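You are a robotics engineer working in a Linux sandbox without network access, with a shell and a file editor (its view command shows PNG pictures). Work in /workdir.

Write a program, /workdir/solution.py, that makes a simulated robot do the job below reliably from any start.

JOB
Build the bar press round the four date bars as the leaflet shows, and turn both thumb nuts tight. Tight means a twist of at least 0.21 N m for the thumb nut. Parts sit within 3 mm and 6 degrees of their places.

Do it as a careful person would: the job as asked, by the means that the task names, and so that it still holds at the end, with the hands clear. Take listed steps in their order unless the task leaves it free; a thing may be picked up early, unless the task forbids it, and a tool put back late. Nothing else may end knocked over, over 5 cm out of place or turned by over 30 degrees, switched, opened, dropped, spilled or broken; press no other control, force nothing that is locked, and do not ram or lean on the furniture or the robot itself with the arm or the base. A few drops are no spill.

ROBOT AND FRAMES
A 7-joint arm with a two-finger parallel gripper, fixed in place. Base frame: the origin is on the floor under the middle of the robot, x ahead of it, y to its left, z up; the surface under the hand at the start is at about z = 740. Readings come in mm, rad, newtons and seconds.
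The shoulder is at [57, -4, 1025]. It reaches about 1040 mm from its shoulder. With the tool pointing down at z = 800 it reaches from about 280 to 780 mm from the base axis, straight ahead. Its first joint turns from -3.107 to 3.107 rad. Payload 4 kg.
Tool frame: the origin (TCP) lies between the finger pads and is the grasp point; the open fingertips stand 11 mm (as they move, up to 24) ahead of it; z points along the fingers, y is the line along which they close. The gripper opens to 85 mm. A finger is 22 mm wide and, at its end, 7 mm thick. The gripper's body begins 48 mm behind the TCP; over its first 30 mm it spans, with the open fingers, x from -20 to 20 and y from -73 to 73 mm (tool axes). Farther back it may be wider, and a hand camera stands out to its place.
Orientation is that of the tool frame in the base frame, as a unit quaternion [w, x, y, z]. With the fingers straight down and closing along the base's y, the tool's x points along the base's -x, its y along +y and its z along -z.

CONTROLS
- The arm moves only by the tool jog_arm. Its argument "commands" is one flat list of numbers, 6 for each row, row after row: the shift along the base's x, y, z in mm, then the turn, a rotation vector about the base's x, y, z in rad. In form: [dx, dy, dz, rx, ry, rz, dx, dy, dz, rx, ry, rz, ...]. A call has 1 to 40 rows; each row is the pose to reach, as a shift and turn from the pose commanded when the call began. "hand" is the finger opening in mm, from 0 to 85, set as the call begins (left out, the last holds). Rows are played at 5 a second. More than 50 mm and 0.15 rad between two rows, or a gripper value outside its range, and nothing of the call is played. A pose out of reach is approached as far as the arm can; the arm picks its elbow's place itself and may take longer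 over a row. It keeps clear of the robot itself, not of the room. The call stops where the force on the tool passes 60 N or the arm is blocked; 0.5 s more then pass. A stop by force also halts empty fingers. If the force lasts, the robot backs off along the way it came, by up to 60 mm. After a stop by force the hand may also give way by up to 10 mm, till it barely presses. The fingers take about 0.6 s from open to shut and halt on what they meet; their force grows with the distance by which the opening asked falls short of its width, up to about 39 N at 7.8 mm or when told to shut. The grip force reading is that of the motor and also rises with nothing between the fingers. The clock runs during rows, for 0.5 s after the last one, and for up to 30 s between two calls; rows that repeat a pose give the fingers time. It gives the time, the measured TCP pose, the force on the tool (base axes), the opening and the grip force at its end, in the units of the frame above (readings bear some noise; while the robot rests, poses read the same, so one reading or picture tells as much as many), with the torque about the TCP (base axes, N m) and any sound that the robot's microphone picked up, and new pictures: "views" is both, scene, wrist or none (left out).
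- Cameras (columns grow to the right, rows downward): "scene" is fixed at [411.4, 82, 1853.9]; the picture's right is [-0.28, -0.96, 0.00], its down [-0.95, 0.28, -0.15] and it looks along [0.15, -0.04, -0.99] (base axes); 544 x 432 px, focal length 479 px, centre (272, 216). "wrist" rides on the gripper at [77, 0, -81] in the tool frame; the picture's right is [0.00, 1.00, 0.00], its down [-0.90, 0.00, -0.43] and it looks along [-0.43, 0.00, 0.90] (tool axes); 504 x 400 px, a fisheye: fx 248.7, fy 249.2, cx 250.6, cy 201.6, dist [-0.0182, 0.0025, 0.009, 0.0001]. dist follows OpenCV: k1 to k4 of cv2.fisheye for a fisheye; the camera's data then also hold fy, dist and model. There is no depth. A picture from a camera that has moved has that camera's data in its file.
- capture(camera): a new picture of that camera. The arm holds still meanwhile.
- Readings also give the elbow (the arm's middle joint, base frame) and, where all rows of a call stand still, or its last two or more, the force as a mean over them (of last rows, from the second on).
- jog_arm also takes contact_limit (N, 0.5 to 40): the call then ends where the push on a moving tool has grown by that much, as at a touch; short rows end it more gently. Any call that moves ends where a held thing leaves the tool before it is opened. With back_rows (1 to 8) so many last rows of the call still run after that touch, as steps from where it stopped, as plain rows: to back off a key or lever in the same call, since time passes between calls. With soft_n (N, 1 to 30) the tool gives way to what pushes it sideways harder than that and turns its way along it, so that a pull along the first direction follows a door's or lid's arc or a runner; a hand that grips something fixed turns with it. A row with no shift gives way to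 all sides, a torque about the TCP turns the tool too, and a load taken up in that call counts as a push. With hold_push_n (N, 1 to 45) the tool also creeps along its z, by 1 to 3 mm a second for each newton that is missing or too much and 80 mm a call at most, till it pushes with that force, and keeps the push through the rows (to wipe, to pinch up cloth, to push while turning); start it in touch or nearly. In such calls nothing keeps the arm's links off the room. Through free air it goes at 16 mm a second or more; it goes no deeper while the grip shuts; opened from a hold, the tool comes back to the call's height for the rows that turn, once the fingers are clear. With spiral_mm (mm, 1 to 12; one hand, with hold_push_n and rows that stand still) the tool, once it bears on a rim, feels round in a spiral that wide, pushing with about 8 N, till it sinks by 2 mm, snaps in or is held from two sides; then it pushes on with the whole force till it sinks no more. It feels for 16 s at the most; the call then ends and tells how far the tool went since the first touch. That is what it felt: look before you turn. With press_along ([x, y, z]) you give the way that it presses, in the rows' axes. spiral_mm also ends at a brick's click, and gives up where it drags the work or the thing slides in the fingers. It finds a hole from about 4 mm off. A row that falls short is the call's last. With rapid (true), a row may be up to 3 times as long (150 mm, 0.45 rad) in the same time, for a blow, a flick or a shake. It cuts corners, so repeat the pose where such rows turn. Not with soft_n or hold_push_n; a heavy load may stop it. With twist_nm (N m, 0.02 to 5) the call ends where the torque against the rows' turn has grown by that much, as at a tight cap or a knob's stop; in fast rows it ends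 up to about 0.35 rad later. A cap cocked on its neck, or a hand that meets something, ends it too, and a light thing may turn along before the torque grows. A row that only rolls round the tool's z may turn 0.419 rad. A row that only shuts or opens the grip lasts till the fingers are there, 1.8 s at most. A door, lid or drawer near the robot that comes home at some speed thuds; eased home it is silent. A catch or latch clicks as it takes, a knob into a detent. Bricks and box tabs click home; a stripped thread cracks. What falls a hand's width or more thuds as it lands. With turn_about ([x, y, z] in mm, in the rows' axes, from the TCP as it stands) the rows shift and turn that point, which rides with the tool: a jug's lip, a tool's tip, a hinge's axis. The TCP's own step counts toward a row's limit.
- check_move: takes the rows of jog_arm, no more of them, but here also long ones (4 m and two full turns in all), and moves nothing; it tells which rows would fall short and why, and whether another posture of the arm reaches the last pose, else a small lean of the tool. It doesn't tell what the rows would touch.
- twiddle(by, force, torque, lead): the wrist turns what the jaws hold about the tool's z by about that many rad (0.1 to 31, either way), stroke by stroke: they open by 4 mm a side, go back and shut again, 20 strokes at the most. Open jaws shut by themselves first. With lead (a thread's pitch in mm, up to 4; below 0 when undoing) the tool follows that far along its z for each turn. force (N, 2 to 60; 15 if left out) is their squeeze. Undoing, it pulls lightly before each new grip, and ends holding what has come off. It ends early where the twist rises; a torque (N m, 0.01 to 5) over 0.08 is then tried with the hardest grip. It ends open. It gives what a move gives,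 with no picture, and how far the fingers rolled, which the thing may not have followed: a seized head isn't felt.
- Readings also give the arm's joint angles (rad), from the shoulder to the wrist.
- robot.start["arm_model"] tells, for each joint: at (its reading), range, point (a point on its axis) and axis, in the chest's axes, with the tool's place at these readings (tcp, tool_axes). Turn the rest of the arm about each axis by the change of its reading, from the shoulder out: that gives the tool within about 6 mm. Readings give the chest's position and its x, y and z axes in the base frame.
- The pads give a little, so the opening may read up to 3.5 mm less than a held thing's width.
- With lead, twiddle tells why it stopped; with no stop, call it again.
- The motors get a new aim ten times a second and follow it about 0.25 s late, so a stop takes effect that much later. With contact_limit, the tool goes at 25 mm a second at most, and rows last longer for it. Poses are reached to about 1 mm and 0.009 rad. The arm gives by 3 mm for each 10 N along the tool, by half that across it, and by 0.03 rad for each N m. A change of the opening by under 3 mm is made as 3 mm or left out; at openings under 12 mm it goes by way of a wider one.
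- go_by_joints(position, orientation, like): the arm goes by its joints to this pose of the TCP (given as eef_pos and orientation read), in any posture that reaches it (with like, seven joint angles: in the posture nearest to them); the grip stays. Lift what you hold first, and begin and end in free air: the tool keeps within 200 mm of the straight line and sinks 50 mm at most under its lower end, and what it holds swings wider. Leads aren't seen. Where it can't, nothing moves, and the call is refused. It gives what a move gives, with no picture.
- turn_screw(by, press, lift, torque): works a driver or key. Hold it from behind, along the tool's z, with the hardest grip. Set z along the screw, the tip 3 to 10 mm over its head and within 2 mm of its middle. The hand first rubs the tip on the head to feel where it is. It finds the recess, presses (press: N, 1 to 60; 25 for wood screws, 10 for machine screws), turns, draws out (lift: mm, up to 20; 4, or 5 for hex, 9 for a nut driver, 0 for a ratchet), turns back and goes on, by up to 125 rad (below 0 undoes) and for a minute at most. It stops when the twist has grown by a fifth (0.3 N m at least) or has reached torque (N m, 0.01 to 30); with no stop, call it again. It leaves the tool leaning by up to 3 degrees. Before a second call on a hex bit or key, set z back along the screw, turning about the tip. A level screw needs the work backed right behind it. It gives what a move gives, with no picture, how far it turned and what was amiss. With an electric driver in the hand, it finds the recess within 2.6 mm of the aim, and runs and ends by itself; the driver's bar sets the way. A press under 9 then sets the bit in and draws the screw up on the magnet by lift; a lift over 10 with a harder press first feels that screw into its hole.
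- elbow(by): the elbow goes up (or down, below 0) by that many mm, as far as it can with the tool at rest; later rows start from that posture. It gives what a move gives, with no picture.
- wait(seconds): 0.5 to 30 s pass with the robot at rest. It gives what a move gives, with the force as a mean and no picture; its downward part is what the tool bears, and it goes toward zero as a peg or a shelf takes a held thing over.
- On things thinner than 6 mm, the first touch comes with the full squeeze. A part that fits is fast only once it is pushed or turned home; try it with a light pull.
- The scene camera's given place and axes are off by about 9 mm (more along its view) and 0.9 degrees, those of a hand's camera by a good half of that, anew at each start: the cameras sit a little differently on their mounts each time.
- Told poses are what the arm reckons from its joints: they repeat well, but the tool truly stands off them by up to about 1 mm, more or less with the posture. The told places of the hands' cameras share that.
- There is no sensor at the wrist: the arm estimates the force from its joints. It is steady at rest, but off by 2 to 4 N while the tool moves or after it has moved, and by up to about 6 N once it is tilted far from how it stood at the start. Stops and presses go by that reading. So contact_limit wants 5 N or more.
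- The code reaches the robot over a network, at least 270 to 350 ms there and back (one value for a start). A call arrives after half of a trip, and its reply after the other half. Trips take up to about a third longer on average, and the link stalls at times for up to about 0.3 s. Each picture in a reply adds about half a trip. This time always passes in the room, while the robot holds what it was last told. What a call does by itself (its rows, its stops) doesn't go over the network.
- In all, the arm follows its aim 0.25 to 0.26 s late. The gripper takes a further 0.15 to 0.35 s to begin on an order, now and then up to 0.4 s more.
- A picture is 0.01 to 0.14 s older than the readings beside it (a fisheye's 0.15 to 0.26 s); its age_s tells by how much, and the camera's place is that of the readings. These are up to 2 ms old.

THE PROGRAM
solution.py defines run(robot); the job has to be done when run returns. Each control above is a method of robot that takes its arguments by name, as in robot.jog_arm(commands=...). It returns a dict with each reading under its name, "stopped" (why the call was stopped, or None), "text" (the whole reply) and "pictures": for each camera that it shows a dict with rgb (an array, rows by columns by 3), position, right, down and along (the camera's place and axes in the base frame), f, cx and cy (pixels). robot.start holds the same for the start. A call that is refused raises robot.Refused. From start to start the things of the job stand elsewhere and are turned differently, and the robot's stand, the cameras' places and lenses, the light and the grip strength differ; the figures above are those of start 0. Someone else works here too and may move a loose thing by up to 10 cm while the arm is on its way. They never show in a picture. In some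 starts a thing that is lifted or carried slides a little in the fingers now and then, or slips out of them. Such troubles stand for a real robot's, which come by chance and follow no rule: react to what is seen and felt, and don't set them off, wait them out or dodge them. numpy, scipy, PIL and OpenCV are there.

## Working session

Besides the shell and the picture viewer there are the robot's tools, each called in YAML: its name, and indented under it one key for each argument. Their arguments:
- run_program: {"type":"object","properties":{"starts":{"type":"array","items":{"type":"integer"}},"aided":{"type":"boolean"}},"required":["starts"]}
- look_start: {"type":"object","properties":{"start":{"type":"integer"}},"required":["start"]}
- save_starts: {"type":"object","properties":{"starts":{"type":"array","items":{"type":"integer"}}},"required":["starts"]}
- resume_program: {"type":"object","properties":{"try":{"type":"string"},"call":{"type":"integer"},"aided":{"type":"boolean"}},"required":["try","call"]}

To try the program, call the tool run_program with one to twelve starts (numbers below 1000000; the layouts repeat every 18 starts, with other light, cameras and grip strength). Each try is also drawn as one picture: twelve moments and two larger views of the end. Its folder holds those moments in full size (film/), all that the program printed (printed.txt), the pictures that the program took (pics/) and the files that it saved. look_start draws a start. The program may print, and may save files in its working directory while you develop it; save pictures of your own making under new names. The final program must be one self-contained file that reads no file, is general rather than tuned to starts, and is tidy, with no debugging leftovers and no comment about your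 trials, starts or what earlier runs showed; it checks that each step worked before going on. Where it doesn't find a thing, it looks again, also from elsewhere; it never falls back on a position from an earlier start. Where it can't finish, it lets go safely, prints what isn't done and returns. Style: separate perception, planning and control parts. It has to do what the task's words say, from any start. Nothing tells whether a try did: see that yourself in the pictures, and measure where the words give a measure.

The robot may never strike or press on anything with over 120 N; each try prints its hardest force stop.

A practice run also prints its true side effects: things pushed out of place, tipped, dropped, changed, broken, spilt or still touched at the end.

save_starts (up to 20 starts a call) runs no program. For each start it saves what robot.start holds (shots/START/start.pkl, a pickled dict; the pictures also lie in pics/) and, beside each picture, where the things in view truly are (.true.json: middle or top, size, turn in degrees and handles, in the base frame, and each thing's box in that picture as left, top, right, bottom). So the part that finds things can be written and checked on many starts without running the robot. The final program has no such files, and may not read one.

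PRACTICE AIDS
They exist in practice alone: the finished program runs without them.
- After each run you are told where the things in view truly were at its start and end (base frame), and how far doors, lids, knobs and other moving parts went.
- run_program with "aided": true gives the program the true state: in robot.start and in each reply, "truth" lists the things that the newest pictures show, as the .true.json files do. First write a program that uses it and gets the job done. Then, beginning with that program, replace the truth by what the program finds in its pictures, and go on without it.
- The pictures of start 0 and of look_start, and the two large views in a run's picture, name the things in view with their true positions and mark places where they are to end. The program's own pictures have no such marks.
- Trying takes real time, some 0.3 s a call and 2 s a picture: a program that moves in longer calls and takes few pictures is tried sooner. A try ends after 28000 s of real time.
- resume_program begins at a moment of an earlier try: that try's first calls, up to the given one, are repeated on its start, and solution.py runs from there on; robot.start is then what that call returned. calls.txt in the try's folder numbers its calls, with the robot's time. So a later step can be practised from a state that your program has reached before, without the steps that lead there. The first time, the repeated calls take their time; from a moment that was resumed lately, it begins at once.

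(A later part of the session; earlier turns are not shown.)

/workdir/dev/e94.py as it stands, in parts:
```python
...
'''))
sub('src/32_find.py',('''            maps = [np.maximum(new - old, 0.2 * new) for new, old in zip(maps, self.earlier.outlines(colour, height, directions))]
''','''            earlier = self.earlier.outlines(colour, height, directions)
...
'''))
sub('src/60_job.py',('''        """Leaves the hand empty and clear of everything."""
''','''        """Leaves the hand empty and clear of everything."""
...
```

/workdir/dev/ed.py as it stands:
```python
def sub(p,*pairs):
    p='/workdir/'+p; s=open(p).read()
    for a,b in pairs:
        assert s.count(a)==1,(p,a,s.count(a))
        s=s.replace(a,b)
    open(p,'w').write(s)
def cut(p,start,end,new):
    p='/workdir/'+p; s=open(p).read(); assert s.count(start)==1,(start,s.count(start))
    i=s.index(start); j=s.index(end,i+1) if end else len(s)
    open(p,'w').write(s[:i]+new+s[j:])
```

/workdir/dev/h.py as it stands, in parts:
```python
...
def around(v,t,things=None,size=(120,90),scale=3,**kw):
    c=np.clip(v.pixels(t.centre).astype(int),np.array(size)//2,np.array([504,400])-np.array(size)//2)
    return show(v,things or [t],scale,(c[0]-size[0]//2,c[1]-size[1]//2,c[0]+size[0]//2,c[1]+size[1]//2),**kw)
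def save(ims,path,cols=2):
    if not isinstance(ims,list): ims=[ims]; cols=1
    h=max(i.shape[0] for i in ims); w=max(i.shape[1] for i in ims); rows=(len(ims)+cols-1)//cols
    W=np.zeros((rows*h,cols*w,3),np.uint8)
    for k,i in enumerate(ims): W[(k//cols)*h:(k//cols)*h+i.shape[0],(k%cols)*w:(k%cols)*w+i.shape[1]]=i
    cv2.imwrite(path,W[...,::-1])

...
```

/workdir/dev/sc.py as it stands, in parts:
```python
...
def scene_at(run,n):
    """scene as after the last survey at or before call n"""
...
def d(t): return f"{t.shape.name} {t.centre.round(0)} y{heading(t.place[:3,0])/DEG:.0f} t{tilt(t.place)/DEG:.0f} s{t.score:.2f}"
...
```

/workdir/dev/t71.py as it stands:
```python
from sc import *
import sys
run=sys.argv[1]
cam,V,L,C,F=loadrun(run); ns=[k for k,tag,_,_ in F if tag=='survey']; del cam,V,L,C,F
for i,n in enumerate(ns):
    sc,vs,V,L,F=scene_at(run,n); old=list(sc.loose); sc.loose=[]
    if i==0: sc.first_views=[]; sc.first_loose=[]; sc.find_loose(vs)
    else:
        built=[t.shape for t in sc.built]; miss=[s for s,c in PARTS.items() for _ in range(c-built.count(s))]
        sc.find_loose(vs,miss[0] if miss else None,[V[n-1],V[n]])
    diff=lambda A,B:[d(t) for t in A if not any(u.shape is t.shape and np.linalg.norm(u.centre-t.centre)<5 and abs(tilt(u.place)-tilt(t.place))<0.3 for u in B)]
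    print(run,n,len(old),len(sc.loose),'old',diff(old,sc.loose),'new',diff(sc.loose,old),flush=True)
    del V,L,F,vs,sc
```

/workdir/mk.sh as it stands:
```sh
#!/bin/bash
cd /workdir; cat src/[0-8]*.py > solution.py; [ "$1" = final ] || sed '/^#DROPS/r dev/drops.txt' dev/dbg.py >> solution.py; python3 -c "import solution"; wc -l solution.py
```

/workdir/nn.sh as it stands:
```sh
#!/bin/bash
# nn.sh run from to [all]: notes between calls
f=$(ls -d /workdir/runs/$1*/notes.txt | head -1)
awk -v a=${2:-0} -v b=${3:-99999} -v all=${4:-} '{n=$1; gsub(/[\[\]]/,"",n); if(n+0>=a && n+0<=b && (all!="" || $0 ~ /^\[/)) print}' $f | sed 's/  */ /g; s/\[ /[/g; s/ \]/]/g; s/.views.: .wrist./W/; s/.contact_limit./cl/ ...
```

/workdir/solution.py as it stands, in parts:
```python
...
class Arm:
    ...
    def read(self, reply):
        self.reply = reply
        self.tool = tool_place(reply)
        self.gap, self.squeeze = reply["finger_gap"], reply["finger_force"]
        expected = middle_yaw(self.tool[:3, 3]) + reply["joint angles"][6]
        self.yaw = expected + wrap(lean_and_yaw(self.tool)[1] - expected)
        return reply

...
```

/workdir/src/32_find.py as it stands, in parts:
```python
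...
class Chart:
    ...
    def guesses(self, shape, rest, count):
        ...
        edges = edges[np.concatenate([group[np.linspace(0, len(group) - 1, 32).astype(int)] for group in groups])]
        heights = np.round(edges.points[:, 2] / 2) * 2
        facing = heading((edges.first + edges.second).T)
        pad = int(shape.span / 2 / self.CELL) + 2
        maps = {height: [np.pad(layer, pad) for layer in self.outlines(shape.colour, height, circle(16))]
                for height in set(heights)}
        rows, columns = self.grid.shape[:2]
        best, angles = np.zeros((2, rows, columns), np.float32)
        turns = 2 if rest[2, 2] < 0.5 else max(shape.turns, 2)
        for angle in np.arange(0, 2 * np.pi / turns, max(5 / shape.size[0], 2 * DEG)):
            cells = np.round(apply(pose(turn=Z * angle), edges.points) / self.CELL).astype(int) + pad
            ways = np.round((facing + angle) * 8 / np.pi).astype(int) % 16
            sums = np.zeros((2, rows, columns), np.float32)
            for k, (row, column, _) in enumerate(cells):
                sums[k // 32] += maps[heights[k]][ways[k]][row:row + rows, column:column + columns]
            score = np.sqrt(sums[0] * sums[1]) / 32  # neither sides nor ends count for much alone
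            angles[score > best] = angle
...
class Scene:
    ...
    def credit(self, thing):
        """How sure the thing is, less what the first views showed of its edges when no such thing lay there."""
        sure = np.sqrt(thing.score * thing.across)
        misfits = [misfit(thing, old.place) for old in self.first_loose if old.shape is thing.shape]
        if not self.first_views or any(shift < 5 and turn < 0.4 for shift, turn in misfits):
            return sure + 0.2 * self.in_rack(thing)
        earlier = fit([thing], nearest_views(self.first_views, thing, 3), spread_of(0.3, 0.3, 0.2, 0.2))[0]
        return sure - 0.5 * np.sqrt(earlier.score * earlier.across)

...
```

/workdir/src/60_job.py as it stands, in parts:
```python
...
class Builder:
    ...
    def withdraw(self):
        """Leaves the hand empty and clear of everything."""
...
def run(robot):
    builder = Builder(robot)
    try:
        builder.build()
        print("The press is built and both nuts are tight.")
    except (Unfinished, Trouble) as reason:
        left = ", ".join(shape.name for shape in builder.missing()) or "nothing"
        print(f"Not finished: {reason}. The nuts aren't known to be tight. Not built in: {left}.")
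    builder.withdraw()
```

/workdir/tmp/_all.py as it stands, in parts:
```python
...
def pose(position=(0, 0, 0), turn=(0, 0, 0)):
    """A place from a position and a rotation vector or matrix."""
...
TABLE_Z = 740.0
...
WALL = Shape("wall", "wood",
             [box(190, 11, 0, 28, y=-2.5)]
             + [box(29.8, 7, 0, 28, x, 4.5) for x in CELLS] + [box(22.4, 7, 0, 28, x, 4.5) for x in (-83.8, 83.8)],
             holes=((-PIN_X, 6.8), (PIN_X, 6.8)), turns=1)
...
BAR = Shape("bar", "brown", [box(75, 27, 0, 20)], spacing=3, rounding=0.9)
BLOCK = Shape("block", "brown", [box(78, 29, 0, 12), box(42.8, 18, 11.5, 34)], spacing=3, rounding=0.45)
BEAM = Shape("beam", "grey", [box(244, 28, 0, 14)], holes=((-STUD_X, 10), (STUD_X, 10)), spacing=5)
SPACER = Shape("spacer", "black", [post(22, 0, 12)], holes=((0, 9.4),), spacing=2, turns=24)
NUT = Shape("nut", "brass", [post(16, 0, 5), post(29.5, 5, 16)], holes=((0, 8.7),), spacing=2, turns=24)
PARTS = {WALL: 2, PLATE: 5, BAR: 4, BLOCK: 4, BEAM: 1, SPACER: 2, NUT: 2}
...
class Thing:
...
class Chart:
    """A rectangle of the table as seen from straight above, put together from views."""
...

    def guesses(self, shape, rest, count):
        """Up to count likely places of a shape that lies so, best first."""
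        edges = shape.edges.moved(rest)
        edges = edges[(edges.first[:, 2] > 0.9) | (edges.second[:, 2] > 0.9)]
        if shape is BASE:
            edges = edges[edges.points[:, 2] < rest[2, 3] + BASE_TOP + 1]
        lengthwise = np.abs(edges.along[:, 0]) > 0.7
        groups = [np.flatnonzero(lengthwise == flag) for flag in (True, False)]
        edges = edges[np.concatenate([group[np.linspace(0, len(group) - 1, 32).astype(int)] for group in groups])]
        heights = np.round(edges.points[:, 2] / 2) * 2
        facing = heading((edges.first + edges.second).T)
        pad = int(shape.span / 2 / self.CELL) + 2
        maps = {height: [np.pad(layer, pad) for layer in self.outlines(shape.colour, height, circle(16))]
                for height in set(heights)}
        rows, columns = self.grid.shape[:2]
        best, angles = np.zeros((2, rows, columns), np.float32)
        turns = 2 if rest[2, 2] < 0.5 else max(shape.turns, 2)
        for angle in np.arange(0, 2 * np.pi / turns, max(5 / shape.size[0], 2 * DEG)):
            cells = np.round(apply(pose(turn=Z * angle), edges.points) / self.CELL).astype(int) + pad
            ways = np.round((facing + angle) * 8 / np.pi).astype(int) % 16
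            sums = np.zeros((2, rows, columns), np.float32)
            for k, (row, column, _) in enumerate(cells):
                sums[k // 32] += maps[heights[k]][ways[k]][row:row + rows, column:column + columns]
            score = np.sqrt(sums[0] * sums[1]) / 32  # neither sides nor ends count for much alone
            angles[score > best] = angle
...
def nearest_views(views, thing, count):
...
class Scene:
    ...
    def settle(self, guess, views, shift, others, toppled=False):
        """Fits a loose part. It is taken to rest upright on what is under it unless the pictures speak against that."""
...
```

```bash
cd /workdir/dev && cat sc.py && cat > t75.py <<'EOF'
from sc import *
import sys
run=sys.argv[1]
for n in map(int,sys.argv[2:]):
    sc,vs,V,L,F=scene_at(run,n); sc.loose=[]
    chart=Chart(vs,sc.low-30,sc.high+30)
    gs=chart.guesses(WALL,pose(Z*(TABLE_Z+8)),16)
    print('survey',n)
    for g in gs:
        t=sc.settle(g,nearest_views(vs,g,3),4,sc.racks+sc.press)
        print('  ',d(g),'->',d(t),'across %.2f'%t.across)
    g=Thing(WALL,pose((691,420.8,748),-Z*np.pi/2)); t=sc.settle(g,nearest_views(vs,g,3),4,sc.racks+sc.press); print('  true',d(t),t.across)
    if n==int(sys.argv[2]): save([around(v,g,[t],size=(260,160),scale=2.4) for v in nearest_views(vs,g,4)],'/workdir/tmp/a.png',2)
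EOF
python3 t75.py 030_start158 16 45 57
```

```text
from h import *
import re
def scene_at(run,n):
    """scene as after the last survey at or before call n"""
    cam,V,L,C,F=loadrun(run); txt=open(glob.glob(f'/workdir/runs/{run}*')[0]+'/notes.txt').read()
    heads={int(m.group(1)):m for m in re.finditer(r'\[(\d+)\] loose (\d+) \[(.*?)\] \[(.*?)\]',txt)}
    S=[(k,ns,t) for k,tag,ns,t in F if tag=='survey']
    def mk(k,ns,th):
        m=heads[k]; c=int(m.group(2)); lo,hi=[np.array(g.split(),float) for g in m.groups()[2:]]
        rest=[t for t in th if t.shape not in (MAT,BASE,RACK)]
        return Scene(lo,hi,[t for t in th if t.shape is MAT],[t for t in th if t.shape is BASE][0],[t for t in th if t.shape is RACK],rest[:len(rest)-c],rest[len(rest)-c:])
    first=mk(*S[0]); k,ns,th=[s for s in S if s[0]<=n][-1]; sc=mk(k,ns,th)
    sc.first_views=[V[i] for i in S[0][1]]; sc.first_loose=first.loose
    return sc,[V[i] for i in ns],V,L,F
def d(t): return f"{t.shape.name} {t.centre.round(0)} y{heading(t.place[:3,0])/DEG:.0f} t{tilt(t.place)/DEG:.0f} s{t.score:.2f}"
def truths(L,n,name): 
    for r in L[n::-1]:
        if r.get('truth'): return [(q['centre'],q['yaw'],q['tilt']) for q in r['truth'] if name in q['name']]
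survey 16
   wall [738. 422. 762.] y90 t0 s0.65 -> wall [738. 422. 762.] y90 t0 s0.66 across 0.66
   wall [654. 424. 762.] y90 t0 s0.49 -> wall [654. 421. 772.] y90 t0 s0.33 across 0.28
   wall [572. 322. 762.] y2 t0 s0.48 -> wall [566. 318. 755.] y2 t12 s0.34 across 0.26
   wall [657. 410. 762.] y90 t0 s0.47 -> wall [655. 411. 772.] y90 t0 s0.35 across 0.30
   wall [545. 322. 762.] y2 t0 s0.46 -> wall [545. 318. 758.] y2 t11 s0.36 across 0.28
   wall [653. 326. 762.] y4 t0 s0.45 -> wall [657. 324. 767.] y1 t5 s0.31 across 0.32
   wall [536. 320. 762.] y0 t0 s0.45 -> wall [534. 318. 758.] y3 t5 s0.32 across 0.27
   wall [503. 320. 762.] y0 t0 s0.45 -> wall [501. 317. 758.] y2 t9 s0.29 across 0.28
   wall [657. 379. 762.] y92 t0 s0.45 -> wall [654. 382. 772.] y90 t0 s0.30 across 0.23
   wall [530. 420. 762.] y90 t0 s0.45 -> wall [539. 420. 774.] y90 t6 s0.30 across 0.23
   wall [692. 420. 762.] y90 t0 s0.45 -> wall [691. 422. 762.] y-90 t0 s0.58 across 0.56
   wall [ 701. -425.  762.] y0 t0 s0.44 -> wall [ 690. -426.  754.] y0 t0 s0.21 across 0.19
   wall [531. 394. 762.] y90 t0 s0.44 -> wall [529. 392. 762.] y90 t0 s0.21 across 0.16
   wall [738. 457. 762.] y92 t0 s0.42 -> wall [738. 457. 762.] y90 t0 s0.50 across 0.46
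   wall [608. 325. 762.] y6 t0 s0.42 -> wall [605. 324. 772.] y2 t0 s0.25 across 0.24
   wall [534. 434. 762.] y66 t0 s0.41 -> wall [539. 441. 769.] y65 t9 s0.19 across 0.23
  true wall [691. 422. 762.] y-90 t0 s0.58 0.5620623915942747
survey 45
   wall [627.  50. 762.] y168 t0 s0.52 -> wall [627.  44. 765.] y-15 t0 s0.74 across 0.66
   wall [657. 424. 762.] y90 t0 s0.49 -> wall [656. 421. 766.] y87 t16 s0.38 across 0.34
   wall [659. 378. 762.] y92 t0 s0.48 -> wall [653. 377. 772.] y90 t0 s0.30 across 0.22
   wall [659. 410. 762.] y92 t0 s0.48 -> wall [655. 412. 762.] y90 t12 s0.38 across 0.35
   wall [533. 400. 762.] y92 t0 s0.47 -> wall [534. 401. 756.] y90 t6 s0.36 across 0.26
   wall [467. 403. 762.] y90 t0 s0.46 -> wall [447. 401. 762.] y90 t0 s0.27 across 0.15
   wall [576. 324. 762.] y0 t0 s0.46 -> wall [575. 313. 772.] y0 t0 s0.26 across 0.14
   wall [531. 421. 762.] y90 t0 s0.45 -> wall [533. 420. 761.] y-90 t4 s0.36 across 0.37
   wall [533. 386. 762.] y90 t0 s0.44 -> wall [533. 387. 762.] y-90 t5 s0.36 across 0.37
   wall [692. 418. 762.] y90 t0 s0.44 -> wall [691. 421. 762.] y-90 t0 s0.52 across 0.52
   wall [533. 440. 762.] y88 t0 s0.44 -> wall [533. 450. 761.] y-90 t4 s0.37 across 0.38
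   wall [558. -58. 762.] y0 t0 s0.44 -> wall [560. -49. 752.] y-2 t37 s0.31 across 0.23
   wall [465. 414. 762.] y90 t0 s0.43 -> wall [446. 420. 762.] y90 t0 s0.27 across 0.14
   wall [549. 322. 762.] y0 t0 s0.43 -> wall [550. 306. 769.] y0 t27 s0.25 across 0.18
   wall [467. 388. 762.] y88 t0 s0.43 -> wall [447. 392. 762.] y87 t0 s0.24 across 0.15
   wall [467. 428. 762.] y90 t0 s0.43 -> wall [446. 420. 762.] y90 t0 s0.27 across 0.14
  true wall [691. 421. 762.] y-90 t0 s0.52 0.5226274490356445
survey 57
   wall [653. 424. 762.] y90 t0 s0.52 -> wall [654. 422. 771.] y90 t0 s0.32 across 0.23
   wall [627.  49. 762.] y168 t0 s0.50 -> wall [627.  44. 765.] y-15 t0 s0.71 across 0.67
   wall [654. 410. 762.] y92 t0 s0.49 -> wall [653. 413. 771.] y90 t0 s0.34 across 0.28
   wall [654. 379. 762.] y92 t0 s0.48 -> wall [653. 377. 771.] y90 t0 s0.31 across 0.27
   wall [566. 320. 762.] y0 t0 s0.47 -> wall [567. 318. 758.] y1 t14 s0.35 across 0.26
   wall [543. 320. 762.] y0 t0 s0.46 -> wall [542. 318. 759.] y4 t18 s0.36 across 0.31
   wall [531. 320. 762.] y0 t0 s0.46 -> wall [531. 317. 758.] y4 t17 s0.32 across 0.29
   wall [557. 428. 762.] y84 t0 s0.44 -> wall [559. 426. 766.] y90 t17 s0.41 across 0.43
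   wall [501. 320. 762.] y0 t0 s0.43 -> wall [500. 318. 756.] y2 t7 s0.27 across 0.26
   wall [564. 510. 762.] y2 t0 s0.43 -> wall [566. 508. 771.] y-1 t0 s0.24 across 0.25
   wall [689. 418. 762.] y92 t0 s0.43 -> wall [691. 421. 761.] y-90 t0 s0.59 across 0.57
   wall [545. 415. 762.] y80 t0 s0.43 -> wall [538. 417. 779.] y-90 t17 s0.39 across 0.34
   wall [ 686. -424.  762.] y2 t0 s0.42 -> wall [ 686. -425.  754.] y-0 t0 s0.20 across 0.16
   wall [606. 325. 762.] y6 t0 s0.42 -> wall [604. 320. 760.] y1 t9 s0.32 across 0.20
   wall [654. 445. 762.] y90 t0 s0.42 -> wall [653. 447. 771.] y90 t0 s0.33 across 0.27
   wall [509. 430. 762.] y126 t0 s0.42 -> wall [508. 433. 767.] y129 t5 s0.19 across 0.21
  true wall [691. 421. 761.] y-90 t0 s0.59 0.5681483943287919
```

```bash
cd /workdir/dev && cat > t76.py <<'EOF'
from sc import *
import sys, inspect, textwrap
src=textwrap.dedent(inspect.getsource(Chart.guesses)).replace('max(shape.turns, 2)','shape.turns').replace('def guesses','def guesses2')
exec(src,vars(_all)); Chart.guesses2=_all.guesses2
for run in sys.argv[1:]:
    run=os.path.basename(run)
    sc,vs,V,L,F=scene_at(run,16); loose=list(sc.loose)
    if run.endswith('158'): loose.append(Thing(WALL,pose((691,420.8,748),-Z*np.pi/2)))
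    chart=Chart(vs,sc.low-30,sc.high+30); out=[]
    def ranks(gs,shape):
        r=[]
        for t in loose:
            if t.shape is shape:
                k=[i for i,g in enumerate(gs) if np.linalg.norm((g.centre-t.centre)[:2])<9 and (shape.turns>2 or abs(g.place[:3,0]@t.place[:3,0])>0.97)]
                r.append(k[0]+1 if k else '-')
        return r
    rest=pose(Z*(TABLE_Z+8))
    out.append(f"wall {ranks(chart.guesses(WALL,rest,30),WALL)} full {ranks(chart.guesses2(WALL,rest,30),WALL)}")
    for s in (BAR,BLOCK,BEAM,SPACER,NUT): out.append(f"{s.name} {max(ranks(chart.guesses(s,rest,30),s) or [0],key=lambda x:99 if x=='-' else x)}")
    print(run[-3:],len(loose),*out,flush=True)
    del V,L,F,vs,sc,chart
EOF
(timeout 560 python3 t76.py ../runs/030_* ../runs/027_* > /tmp/a.txt 2>&1 &) ; timeout 560 python3 t76.py ../runs/026_* ../runs/024_* > /tmp/b.txt 2>&1; sleep 15; cat /tmp/a.txt /tmp/b.txt
```

```text
Traceback (most recent call last):
  File "/workdir/dev/t76.py", line 4, in <module>
    exec(src,vars(_all)); Chart.guesses2=_all.guesses2
                  ^^^^
NameError: name '_all' is not defined. Did you mean: 'all'?
Traceback (most recent call last):
  File "/workdir/dev/t76.py", line 4, in <module>
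    exec(src,vars(_all)); Chart.guesses2=_all.guesses2
                  ^^^^
NameError: name '_all' is not defined. Did you mean: 'all'?
```

```bash
cd /workdir/dev && sed -i 's/^import sys, inspect, textwrap/import sys, inspect, textwrap, _all/' t76.py && (timeout 560 python3 t76.py ../runs/030_* ../runs/027_* > /tmp/a.txt 2>&1 & timeout 560 python3 t76.py ../runs/026_* ../runs/024_* > /tmp/b.txt 2>&1; wait); cat /tmp/a.txt /tmp/b.txt
```

```text
154 20 wall [1, 7] full [1, 2] bar 8 block 7 beam 1 spacer 2 nut 2
155 20 wall [2, 1] full [1, 2] bar 7 block 8 beam 1 spacer 2 nut 2
156 20 wall [2, 1] full [2, 1] bar 8 block 4 beam 1 spacer 2 nut 2
Traceback (most recent call last):
  File "/workdir/dev/t76.py", line 7, in <module>
    sc,vs,V,L,F=scene_at(run,16); loose=list(sc.loose)
                ~~~~~~~~^^^^^^^^
  File "/workdir/dev/sc.py", line 12, in scene_at
    first=mk(*S[0]); k,ns,th=[s for s in S if s[0]<=n][-1]; sc=mk(k,ns,th)
                             ~~~~~~~~~~~~~~~~~~~~~~~~~^^^^
IndexError: list index out of range
Traceback (most recent call last):
  File "/workdir/dev/t76.py", line 7, in <module>
    sc,vs,V,L,F=scene_at(run,16); loose=list(sc.loose)
                ~~~~~~~~^^^^^^^^
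  File "/workdir/dev/sc.py", line 12, in scene_at
    first=mk(*S[0]); k,ns,th=[s for s in S if s[0]<=n][-1]; sc=mk(k,ns,th)
                             ~~~~~~~~~~~~~~~~~~~~~~~~~^^^^
IndexError: list index out of range
```

```bash
cd /workdir/dev && sed -i 's/scene_at(run,16)/scene_at(run,22)/' t76.py && (timeout 560 python3 t76.py ../runs/030_* ../runs/027_* > /tmp/a.txt 2>&1 & timeout 560 python3 t76.py ../runs/026_* ../runs/024_* > /tmp/b.txt 2>&1; wait); cat /tmp/a.txt /tmp/b.txt
```

```text
154 20 wall [1, 7] full [1, 2] bar 8 block 7 beam 1 spacer 2 nut 2
155 20 wall [2, 1] full [1, 2] bar 7 block 8 beam 1 spacer 2 nut 2
156 20 wall [2, 1] full [2, 1] bar 8 block 4 beam 1 spacer 2 nut 2
157 20 wall [2, 1] full [1, 2] bar 7 block 7 beam 1 spacer 2 nut 2
158 20 wall [1, 11] full [1, 2] bar 7 block 7 beam 1 spacer 2 nut 2
159 20 wall [1, 2] full [1, 2] bar 7 block - beam 1 spacer 2 nut 2
160 20 wall [2, 1] full [1, 2] bar 8 block 8 beam 1 spacer 2 nut 2
161 20 wall [2, 1] full [1, 2] bar 8 block 5 beam 1 spacer 2 nut 2
162 20 wall [2, 1] full [1, 2] bar 6 block 8 beam 1 spacer 2 nut 2
163 20 wall [2, 1] full [1, 2] bar 8 block 8 beam 1 spacer 2 nut 2
164 20 wall ['-', 1] full [2, 1] bar 7 block 7 beam 1 spacer 2 nut 2
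165 20 wall ['-', 1] full [2, 1] bar 7 block 7 beam 1 spacer 2 nut 2
142 20 wall [2, 1] full [1, 2] bar 8 block 7 beam 1 spacer 2 nut 2
143 20 wall [2, 1] full [1, 2] bar 8 block 6 beam 1 spacer 2 nut 2
144 20 wall [2, 1] full [1, 2] bar 7 block 8 beam 1 spacer 2 nut 2
145 20 wall [2, 1] full [1, 2] bar 8 block 8 beam 1 spacer 2 nut 2
146 20 wall ['-', 1] full [2, 1] bar 8 block 6 beam 1 spacer 2 nut 2
147 20 wall [2, 1] full [2, 1] bar 7 block 7 beam 1 spacer 2 nut 2
148 20 wall [1, 2] full [1, 2] bar 7 block 4 beam 1 spacer 2 nut 2
149 20 wall [1, 2] full [2, 1] bar 8 block 8 beam 1 spacer 2 nut 2
150 20 wall [1, 2] full [1, 2] bar 6 block 8 beam 1 spacer 2 nut 2
151 20 wall [1, 2] full [2, 1] bar 8 block 8 beam 1 spacer 2 nut 2
152 20 wall [2, 1] full [2, 1] bar 7 block 6 beam 1 spacer 2 nut 2
153 20 wall [2, 1] full [1, 2] bar 8 block 4 beam 1 spacer 2 nut 2
130 20 wall [1, 2] full [1, 2] bar 8 block 4 beam 1 spacer 2 nut 2
131 20 wall [1, 2] full [1, 2] bar 8 block 5 beam 1 spacer 2 nut 2
132 20 wall [1, 2] full [1, 2] bar 6 block 8 beam 1 spacer 2 nut 2
133 20 wall [1, 2] full [1, 2] bar 8 block 8 beam 1 spacer 2 nut 2
134 20 wall [2, 1] full [2, 1] bar 8 block 6 beam 1 spacer 2 nut 2
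135 20 wall [2, 1] full [2, 1] bar 8 block 4 beam 1 spacer 2 nut 2
136 20 wall [1, 2] full [2, 1] bar 7 block 8 beam 1 spacer 2 nut 2
137 20 wall [1, 2] full [2, 1] bar 7 block 8 beam 1 spacer 2 nut 2
138 20 wall [1, 2] full [2, 1] bar 8 block 7 beam 1 spacer 2 nut 2
139 20 wall [2, 1] full [1, 2] bar 7 block 8 beam 1 spacer 2 nut 2
140 20 wall [2, 1] full [1, 2] bar 7 block 4 beam 1 spacer 2 nut 2
141 20 wall [1, 2] full [1, 2] bar 7 block - beam 1 spacer 3 nut 2
100 20 wall [2, 1] full [1, 2] bar 7 block 7 beam 1 spacer 2 nut 2
101 20 wall [1, 2] full [2, 1] bar 8 block 8 beam 1 spacer 2 nut 2
102 20 wall [1, 2] full [1, 2] bar 8 block 6 beam 1 spacer 2 nut 2
103 20 wall [2, 1] full [1, 2] bar 7 block 6 beam 1 spacer 2 nut 2
104 20 wall [2, 1] full [1, 2] bar 7 block 7 beam 1 spacer 2 nut 2
105 20 wall [1, 2] full [1, 2] bar 7 block - beam 1 spacer 2 nut 2
106 20 wall [2, 1] full [1, 2] bar 8 block 7 beam 1 spacer 2 nut 2
107 20 wall [2, 1] full [1, 2] bar 8 block 5 beam 1 spacer 2 nut 2
108 20 wall [2, 1] full [1, 2] bar 7 block 8 beam 1 spacer 2 nut 2
109 20 wall [2, 1] full [1, 2] bar 6 block 7 beam 1 spacer 2 nut 2
110 20 wall [2, 1] full [2, 1] bar 7 block 7 beam 1 spacer 2 nut 2
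111 20 wall ['-', 1] full [2, 1] bar 7 block 6 beam 1 spacer 2 nut 2
```

```bash
cd /workdir/dev && PYTHONPATH=. python3 - <<'EOF'
from ed import *
sub('src/32_find.py',("turns = 2 if rest[2, 2] < 0.5 else max(shape.turns, 2)","turns = 2 if rest[2, 2] < 0.5 else shape.turns"))
EOF
cat > t77.py <<'EOF'
from sc import *
for run in ('030_start159','026_start141','024_start105'):
    sc,vs,V,L,F=scene_at(run,22); loose=[t for t in sc.loose if t.shape is BLOCK]
    gs=Chart(vs,sc.low-30,sc.high+30).guesses(BLOCK,pose(Z*(TABLE_Z+8)),14)
    print(run,[(d(t),min((round(np.linalg.norm((g.centre-t.centre)[:2])),i+1) for i,g in enumerate(gs))) for t in loose])
EOF
python3 t77.py; (for r in 030_start158 030_start160 030_start164; do timeout 400 python3 t71.py $r; done > /tmp/a.txt 2>&1 & for r in 030_start155 030_start159 030_start163 030_start165; do timeout 400 python3 t71.py $r; done > /tmp/b.txt 2>&1; wait); cut -c1-260 /tmp/a.txt /tmp/b.txt
```

```text
030_start159 [('block [ 448. -464.  765.] y0 t0 s0.71', (2, 2)), ('block [ 409. -332.  765.] y149 t0 s0.68', (1, 5)), ('block [ 417. -407.  765.] y1 t0 s0.66', (1, 1)), ('block [ 418. -529.  761.] y152 t22 s0.62', (11, 8))]
026_start141 [('block [ 449. -466.  765.] y0 t0 s0.64', (2, 3)), ('block [ 418. -408.  765.] y0 t0 s0.61', (2, 1)), ('block [ 410. -332.  765.] y150 t0 s0.62', (1, 4)), ('block [ 419. -531.  761.] y152 t21 s0.57', (12, 8))]
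024_start105 [('block [ 449. -466.  765.] y-180 t0 s0.69', (1, 4)), ('block [ 418. -408.  765.] y-0 t0 s0.63', (1, 1)), ('block [ 410. -333.  765.] y149 t0 s0.64', (2, 6)), ('block [ 418. -532.  761.] y152 t15 s0.55', (11, 8))]
030_start158 16 19 20 old [] new ['wall [691. 422. 762.] y-90 t0 s0.58']
030_start158 45 19 19 old ['wall [564. 420. 786.] y90 t97 s0.47'] new ['wall [560. 415. 767.] y90 t7 s0.48']
030_start158 57 19 19 old ['wall [559. 426. 766.] y90 t17 s0.41'] new ['wall [555. 422. 776.] y90 t17 s0.43']
030_start158 69 19 19 old [] new []
030_start158 87 19 19 old [] new []
030_start158 115 19 19 old ['wall [512.  17. 835.] y143 t90 s0.61'] new ['wall [560. 411. 767.] y-90 t12 s0.41']
030_start158 488 2 2 old [] new []
030_start160 16 20 20 old [] new []
030_start160 50 19 19 old [] new []
030_start164 16 20 20 old [] new []
030_start155 16 20 20 old [] new []
030_start155 31 20 20 old [] new []
030_start155 50 19 19 old [] new []
030_start159 16 20 20 old [] new []
030_start159 58 19 18 old ['block [ 419. -529.  763.] y152 t22 s0.59'] new []
030_start163 16 20 20 old [] new []
030_start163 57 19 19 old [] new []
030_start165 16 20 20 old [] new []
```

```bash
cd /workdir/dev && PYTHONPATH=. python3 - <<'EOF'
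from ed import *
sub('src/32_find.py',("if not self.first_views or any(shift < 5 and turn < 0.4 for shift, turn in misfits):",
"if len(misfits) < PARTS[thing.shape] or any(shift < 5 and turn < 0.4 for shift, turn in misfits):"),
('''        """How sure the thing is, less what the first views showed of its edges when no such thing lay there."""
''','''        """How sure the thing is, less what the first views showed of its edges if all its kind lay elsewhere then."""
'''))
EOF
grep -n "credit" ../src/*.py; (timeout 500 python3 t71.py 030_start158 > /tmp/a.txt 2>&1 & timeout 500 python3 t71.py 030_start156 > /tmp/b.txt 2>&1; wait); cut -c1-260 /tmp/a.txt /tmp/b.txt
```

```text
../src/32_find.py:370:        return [thing for thing in found if self.supported(thing) and self.credit(thing) > 0.25]
../src/32_find.py:378:    def credit(self, thing):
../src/32_find.py:397:        for thing in sorted([thing for thing in found if thing.score > FOUND], key=self.credit, reverse=True):
030_start158 16 19 20 old [] new ['wall [691. 422. 762.] y-90 t0 s0.58']
030_start158 45 19 19 old ['wall [564. 420. 786.] y90 t97 s0.47'] new ['wall [691. 421. 762.] y-90 t0 s0.52']
030_start158 57 19 19 old ['wall [559. 426. 766.] y90 t17 s0.41'] new ['wall [691. 421. 761.] y-90 t0 s0.59']
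030_start158 69 19 19 old [] new []
030_start158 87 19 19 old [] new []
030_start158 115 19 19 old ['wall [512.  17. 835.] y143 t90 s0.61'] new ['wall [622.  21. 774.] y165 t77 s0.41']
030_start158 488 2 2 old [] new []
030_start156 16 20 20 old [] new []
030_start156 462 1 1 old [] new []
030_start156 480 1 1 old [] new []
```

```bash
cd /workdir && W=200 ./nn.sh 030_start158 73 77 a; echo; W=200 ./nn.sh 030_start158 97 105 a; echo; W=220 ./nn.sh 030_start156 420 512 | grep -v "press True" | cut -c1-220
```

```text
 73 jog 341s [0.89 -0.41 -75.62] {W, cl: 8} -> [682.5, 420.1, 808.5] l[-0.07 -10.14] y-89.9 F[0.9, 0.5, 1.4] g37.2/0.1 q7 0.719 
[73] settle wall 690.7 421.0 761.7 y-90.0 t0.1 s0.60 
 74 jog 345s [5.09 0.86 -32.79] {cl: 6} -> [687.7, 421.4, 779.4] l[0.09 -9.66] y-89.9 F[1.1, -1.9, 5.5] g37.2/0.1 q7 0.737 
 75 jog 348s [0. 0. 0.] {'hand': 0.0} -> [687.1, 422.3, 777.2] l[0.1 -9.82] y-89.8 F[-0.7, -2.7, 2.0] g16.0/31.8 q7 0.731 
 76 jog 349s [0. 0. 20.] -> [687.1, 421.1, 795.9] l[0.17 -9.74] y-89.9 F[-1.6, -1.4, -1.7] g16.0/31.8 q7 0.744 
 77 jog 351s [0. 0. 95.02] -> [687.3, 421.9, 891.4] l[2.28 -12.99] y-89.9 F[0.1, -0.9, 0.7] g0.0/25.1 q7 0.728 stopped in row 5: the held thing left the tool; the commanded pose is now the measured on
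[77] TROUBLE the wall isn't held as it should be (opening 0.0 mm)

 97 jog 447s [-0.13 0.5 -106.58] {W, cl: 8} -> [518.3, 29.9, 865.5] l[-30.17 17.71] y-120.3 F[-1.4, 1.0, 1.5] g28.0/32.4 q7 0.243 
[97] held wall 510.6 16.6 844.7 y103.3 t89.9 s0.49 d [0.12 0.1 0.07] [0.1 -0.03 -0.03] 
 98 jog 449s [-0.2 0. -6.74] {cl: 8} -> [517.8, 29.7, 858.7] l[-30.44 17.1] y-120.0 F[-0.1, -0.8, -0.2] g28.0/31.8 q7 0.232 
 99 jog 452s [0. 0. -8.] {cl: 5} -> [518.3, 30.0, 855.5] l[-30.59 17.14] y-120.0 F[0.3, 0.4, 0.9] g28.0/31.7 q7 0.23 TOUCH 
 100 jog 454s [0. 0. 0.] {'hand': 34.0} -> [518.3, 30.0, 855.5] l[-30.59 17.14] y-120.0 F[0.3, 0.5, 0.7] g34.5/0.1 q7 0.23 
 101 jog 456s [12.64 22.55 36.83] -> [530.0, 52.8, 892.2] l[-30.59 17.14] y-120.0 F[-1.3, -0.8, -0.4] g34.5/0.1 q7 0.276 
 102 jog 458s [0. 0. 76.54] -> [530.8, 52.7, 969.0] l[-30.44 17.1] y-120.0 F[-1.1, 0.2, -1.1] g34.5/0.0 q7 0.37 
[102] ===== wall
 103 jog 462s [-3.05 23.33 -2.51] {W, 'hand': 60} -> [527.7, 75.8, 966.3] l[0.22 -0.06] y150.0 F[-1.0, -1.2, -1.2] g60.5/0.0 q7 -0.93 
 104 jog 465s [-59.75 -103.81 0.19] {W, 'hand': 60} -> [467.9, -27.7, 966.3] l[0.17 0.19] y150.2 F[0.5, 1.0, 0.3] g60.5/0.1 q7 -0.675 
[104] settle wall 511.6 16.3 835.0 y111.5 t89.9 s0.54 
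[104] plan cost 13.4 open 34 at [2.12 0. 16.12] lean 135.0 tool lean 45.0 16.0 [-0. -0. -1.] 1.1s
 105 jog 468s [87.79 19.72 4.78] {'hand': np.float64(34.0)} -> [543.4, -11.0, 970.6] l[18.77 34.16] y151.2 F[1.7, -0.6, 2.1] g34.5/0.1 q7 -0.593 
[105] TROUBLE the arm didn't get there

[420] held nut 626.4 80.0 861.7 y71.7 t0.5 s0.74 d [-0.17 0.01 0.07] [0.02 0.21 -0.] 
[422] touch 868.5
[424] held nut 626.3 80.3 862.6 y71.7 t0.4 s0.77 d [-0.01 -0.05 0.13] [-0.09 -0.05 0.] 
[426] touch 870.7
[428] run down 6.3 0.28 []
[433] SEATED nut 627.0 80.1 841.3 y161.7 t0.1 s0.73 off [-0.77 0.5 1.8] 
[433] ===== nut
[436] settle nut 571.1 -294.1 752.1 y9.0 t163.4 s0.50 
[436] plan cost 76.1 open 47 at [0. -0.6 7.2] lean 143.0 tool lean 20.0 29.49999999989655 [0. -1. -0.] 0.2s
[438] settle nut 571.2 -294.2 752.7 y13.7 t162.1 s0.48 
[442] PUT ASIDE
[444] held nut 501.7 -93.8 877.5 y149.9 t89.6 s0.38 d [-0.38 -0.13 -0.03] [0.05 0.1 0.01] 
[445] held nut 501.5 -95.1 773.3 y149.9 t90.2 s0.36 d [-0.15 -0.89 -0.17] [0.17 0.02 0.1] 
[450] ===== nut
[452] settle nut 502.5 -87.8 755.9 y104.6 t180.0 s0.23 
[452] TROUBLE the nut isn't where it was
[462] fallen nut 626.2 80.0 842.2 y-1.3 t2.5 s0.80 c0.77 ; nut 509.5 -77.7 755.4 y9.5 t180.0 s0.73 c0.71 
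[462] loose 1 [350.98 -444.5] [760. 560.5] mat 549.4 419.5 744.0 y0.0 t0.0 s0.64; mat 548.6 -162.6 743.9 y12.3 t0.0 s0.65; rack 558.2 420.1 753.0 y90.1 t0.0 s0.70; base 523.7 114.3 791.4 y161.6 t0.5 s0.68; wall 539.9 159
[462] ===== nut
[464] settle nut 509.8 -77.6 755.6 y5.9 t180.0 s0.73 
[464] plan cost 75.2 open 48 at [0.57 -0. 7.18] lean 145.0 tool lean 35.0 29.5 [1. -0. -0.] 1.8s
[466] settle nut 509.9 -77.7 755.9 y6.5 t180.0 s0.71 
[468] TROUBLE the nut isn't held as it should be (opening 0.0 mm)
[480] fallen nut 626.8 80.2 841.3 y7.2 t2.6 s0.75 c0.74 ; nut 501.9 -78.5 755.1 y1.2 t180.0 s0.75 c0.74 
[480] loose 1 [350.98 -444.5] [760. 560.5] mat 549.4 419.5 744.0 y0.0 t0.0 s0.64; mat 548.6 -162.6 743.9 y12.3 t0.0 s0.65; rack 558.0 419.9 753.1 y90.0 t0.0 s0.70; base 523.4 114.4 791.6 y161.6 t0.5 s0.68; wall 539.6 159
[480] ===== nut
[482] settle nut 502.2 -78.2 755.5 y2.2 t180.0 s0.71 
[482] plan cost 75.2 open 48 at [0.57 -0. 7.18] lean 145.0 tool lean 35.0 29.5 [1. -0. -0.] 1.9s
[484] settle nut 502.3 -78.2 756.1 y5.8 t180.0 s0.69 
[488] PUT ASIDE
[489] held nut 500.3 -94.8 878.9 y-100.3 t90.1 s0.48 d [-0.15 -0.13 -0.06] [-0.14 -0.13 0.09] 
[490] held nut 501.4 -94.5 772.2 y-95.7 t90.1 s0.54 d [-0.26 -0.23 0.04] [-0.12 -0.17 0.1] 
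[495] ===== nut
[497] settle nut 499.3 -93.2 762.5 y-151.2 t90.0 s0.62 
[497] plan cost 21.9 open 47 at [-2.12 0. 5.88] lean 45.0 tool lean 45.0 29.499999999970502 [0. 0. 1.] 0.1s
[499] settle nut 499.3 -93.2 762.2 y53.3 t90.0 s0.64 
[503] PUT ASIDE
[505] held nut 500.9 -94.7 872.3 y-90.2 t0.1 s0.73 d [0.05 0.02 0.4] [-0.06 0.05 -0.] 
[506] held nut 500.9 -93.8 768.9 y-90.2 t0.0 s0.77 d [-0.09 0.01 0.38] [-0.01 0.05 0.03] 
[511] ===== nut
```

```bash
cd /workdir && echo "run-down calls (loose nut):"; cat runs/02[467]_*/notes.txt runs/030_*/notes.txt | grep " twi " | grep "'force': 15" | wc -l; echo "of which stopped:"; grep -H " twi " runs/02[467]_*/notes.txt runs/030_*/notes.txt | grep "'force': 15" | grep "rose" | sed 's/  */ /g' | sed -E 's/-> \[([^]]*)\].*q7 [-0-9.]+ /[\1] /' | cut -c1-190; echo; for f in runs/030_*/notes.txt runs/027_start150/notes.txt; do echo -n "$(basename $(dirname $f)) grip "; grep "'hand': 0.0" $f | grep -o "g2[89][.0-9]*/[0-9.]*" | tail -1 | tr '\n' ' '; grep " twi " $f | grep "'force': 60" | awk '{ if ($0 ~ /rose to the torque/) printf "T"; else printf "." } END {print ""}'; done; grep "run down 0.5" runs/030_start165/notes.txt | sed 's/array//g; s/  */ /g' | cut -c1-120
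```

```text
run-down calls (loose nut):
243
of which stopped:

030_start154 grip g29.2/33.7 ....TTTT
030_start155 grip g28.5/41.7 .TTTTT
030_start156 grip g29.1/28.2 ...TTTTT
030_start157 grip g29.0/38.7 .T.T.T.TTTTT
030_start158 grip g28.5/32.0 T.T.T.T.TTTT
030_start159 grip g29.6/34.1 T.T.TTTT
030_start160 grip g29.9/35.5 ...TTTTT
030_start161 grip g29.6/43.4 ....TTTT
030_start162 grip g29.9/41.4 T.T.T.T.TTTT
030_start163 grip g29.7/37.0 ....TTTT
030_start164 grip g28.7/43.8 ...TTTTT
030_start165 grip g28.1/20.4 .....TT.TT.TT.TTTT
027_start150 grip g28.8/20.2 ...TTT..T..T..T.T.T.T...TTT.
[426] run down 0.5 0.28 [([-108.01, -0.24, 93.19]), ([108.21, 0.14, 93.47])]
[432] run down 0.5 0.28 [([-108.01, -0.24, 93.19]), ([108.09, -0.15, 93.57])]
[437] run down 0.5 0.28 [([-108.15, -0.38, 93.2 ]), ([108.09, -0.15, 93.57])]
[443] run down 0.5 0.28 [([-108.15, -0.38, 93.2 ]), ([108.05, -0.05, 92.25])]
[448] run down 0.5 0.28 [([-108.03, -0.3 , 92.46]), ([108.05, -0.05, 92.25])]
[454] run down 0.5 0.28 [([-108.03, -0.3 , 92.46]), ([108.05, -0.14, 92.2 ])]
[459] run down 0.5 0.28 [([-108.04, 0.3 , 91.66]), ([108.05, -0.14, 92.2 ])]
[464] run down 0.5 0.28 [([-108.04, 0.3 , 91.66]), ([107.99, -0.37, 92.39])]
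[469] run down 0.5 0.28 [([-107.96, 0.27, 91.31]), ([107.99, -0.37, 92.39])]
[474] run down 0.5 0.28 [([-107.96, 0.27, 91.31]), ([107.93, -0.47, 92.67])]
[479] run down 0.5 0.28 [([-108.12, 0.12, 91.76]), ([107.93, -0.47, 92.67])]
[485] run down 0.5 0.28 [([-108.12, 0.12, 91.76]), ([107.93, -0.43, 92.53])]
[490] run down 0.5 0.28 [([-108.09, 0.12, 91.69]), ([107.93, -0.43, 92.53])]
[495] run down 0.5 0.28 [([-108.09, 0.12, 91.69]), ([107.94, -0.28, 92.19])]
[500] run down 0.5 0.23 [([-108.07, 0.17, 91.57]), ([107.94, -0.28, 92.19])]
[505] run down 0.5 0.23 [([-108.07, 0.17, 91.57]), ([107.85, -0.39, 92.44])]
[510] run down 0.5 0.23 [([-108.11, 0.1 , 91.77]), ([107.85, -0.39, 92.44])]
[515] run down 0.5 0.23 [([-108.11, 0.1 , 91.77]), ([107.87, -0.29, 92.28])]
```

```bash
cd /workdir/dev && PYTHONPATH=. python3 - <<'EOF'
from ed import *
sub('src/60_job.py',('''Not built in: {left}.")
    builder.withdraw()''','''Not built in: {left}.")
    finally:
        builder.withdraw()'''))
EOF
cd .. && ./mk.sh final && echo "long lines: $(awk 'length>120' solution.py | wc -l)" && echo "--- io / leftovers:" && grep -nE "open\(|pickle|truth|_note|TODO|debug|trial|start [0-9]|print\(" solution.py; echo "--- comments:"; grep -nE "#" solution.py | grep -v "# ====" | sed -E 's/^([0-9]+):.*# /\1 /' | cut -c1-130; python3 - <<'EOF'
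import ast,re
s=open('/workdir/solution.py').read(); t=ast.parse(s)
names=[n.name for n in ast.walk(t) if isinstance(n,(ast.FunctionDef,ast.ClassDef))]
for n in t.body:
    if isinstance(n,ast.Assign):
        names+=[x.id for tg in n.targets for x in ast.walk(tg) if isinstance(x,ast.Name)]
    if isinstance(n,(ast.Import,ast.ImportFrom)): names+=[a.asname or a.name for a in n.names]
print('unused:',[n for n in names if not n.startswith('__') and len(re.findall(r'\b'+n+r'\b',s))<2])
EOF
tail -50 solution.py; md5sum solution.py; cp solution.py tmp/final_a.py
```

```text
2134 solution.py
long lines: 0
--- io / leftovers:
2119:                print(f"{trouble}; looking again")
2129:        print("The press is built and both nuts are tight.")
2132:        print(f"Not finished: {reason}. The nuts aren't known to be tight. Not built in: {left}.")
--- comments:
18 Geometry
138 Models of the things and of the hand
148 lines on a round face, which only show where they form its outline
194 x and diameter of holes that run through along z
196 in how many turns about z it looks the same
197 how far inside of its solids its outline runs
243 its sides mirror the table
262 how well the pictures bear it out, from 0 to 1
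263 how many of its edge points they show
264 the score of only those edges that run across it
307 Perception: the hand camera
319 0 for grey, 1 for wood
410 Perception: fitting models to the edges in pictures
417 pixels across the edge for each mm that the point moves
418 the same for each mm that the model is too lean all round
419 pixels from the point to each of the picture's edges
421 which of the points lie on edges that run across the model
482 a speckle has brown beyond it, the bar's outline has not
580 Perception: finding things
583 the least score of a thing that is really there
592 outlines that these views show too hardly count
655 neither sides nor ends count for much alone
807 corners of the free table top
814 of the table before anything was touched
816 the tool's poses in picks that went wrong
885 its hub's edges are faint, being brass on brass
1045 Planning
1052 from the shoulder to the wrist
1053 between the highest thing and the travelling hand or its load
1054 that the fingers can take
1056 of a plate that is laid on the table's edge
1062 between the pads
1063 the fingertips' height over its foot
1064 where along it the fingers may take it
1065 the height over its seat at which it enters
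1066 hard parts get the full grip
1160 the last joint has to get there from where it stands with the tool upright
1214 the part's place in the tool's frame once it is held
1217 if the part is only taken to be put down again: which of its axes is to point up then
1278 more would dent it
1347 taken above its middle, a round part would squirt out
1529 Control: the arm
1544 points of what the hand holds, in the tool's frame
1545 the top of the highest thing on the table
1651 the fingers make no small steps
1665 Control: the job
1669 as far as the arm goes to the right before it has seen the table
1671 from where the thread takes to safely above the spacer
1672 N m; well over the twist that is asked for
1673 N m; for fingers that slip on the nut before that
1684 since the last part went in
1685 the part in the hand
1686 the pick that took it
1687 its place in the tool's frame, as last measured
1689 Looking
1744 Taking and putting down
1775 the camera sees it only edge-on
1899 Building
1949 one end has caught and turned it in the fingers
1991 its pins leave it some play, which the cells can do with
2015 The nuts
2085 The whole job
unused: []
    # The whole job

    def missing(self):
        """The kinds of the parts that aren't built in yet, in the leaflet's order."""
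        built = [thing.shape for thing in self.scene.built] if self.scene else []
        return [shape for shape, count in PARTS.items() for _ in range(count - built.count(shape))]

    def next_shape(self):
        return next(iter(self.missing()), None)

    def step(self, upset):
        """Takes the job one step further. Tells whether that was the last."""
        if upset:
            self.arm.unfold()
            self.free_hand()
            self.take_stock()
        if self.missing():
            self.build_in(self.next_shape())
            return False
        self.tighten()
        return True

    def build(self):
        self.arm.unfold()
        self.get_bearings()
        self.pull_base_near()
        done = upset = False
        while not done:
            if self.setbacks >= ATTEMPTS:
                raise Unfinished("too many attempts have failed")
            before = len(self.missing())
            try:
                done, upset = self.step(upset), False
            except Trouble as trouble:
                print(f"{trouble}; looking again")
                self.scene.failed += [self.pick.tool] if self.pick else []
                upset = True
            self.setbacks = 0 if len(self.missing()) < before else self.setbacks + 1


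def run(robot):
    builder = Builder(robot)
    try:
        builder.build()
        print("The press is built and both nuts are tight.")
    except (Unfinished, Trouble) as reason:
        left = ", ".join(shape.name for shape in builder.missing()) or "nothing"
        print(f"Not finished: {reason}. The nuts aren't known to be tight. Not built in: {left}.")
    finally:
        builder.withdraw()
feb977c2a3413befdf3133b16c11a54a  solution.py
```

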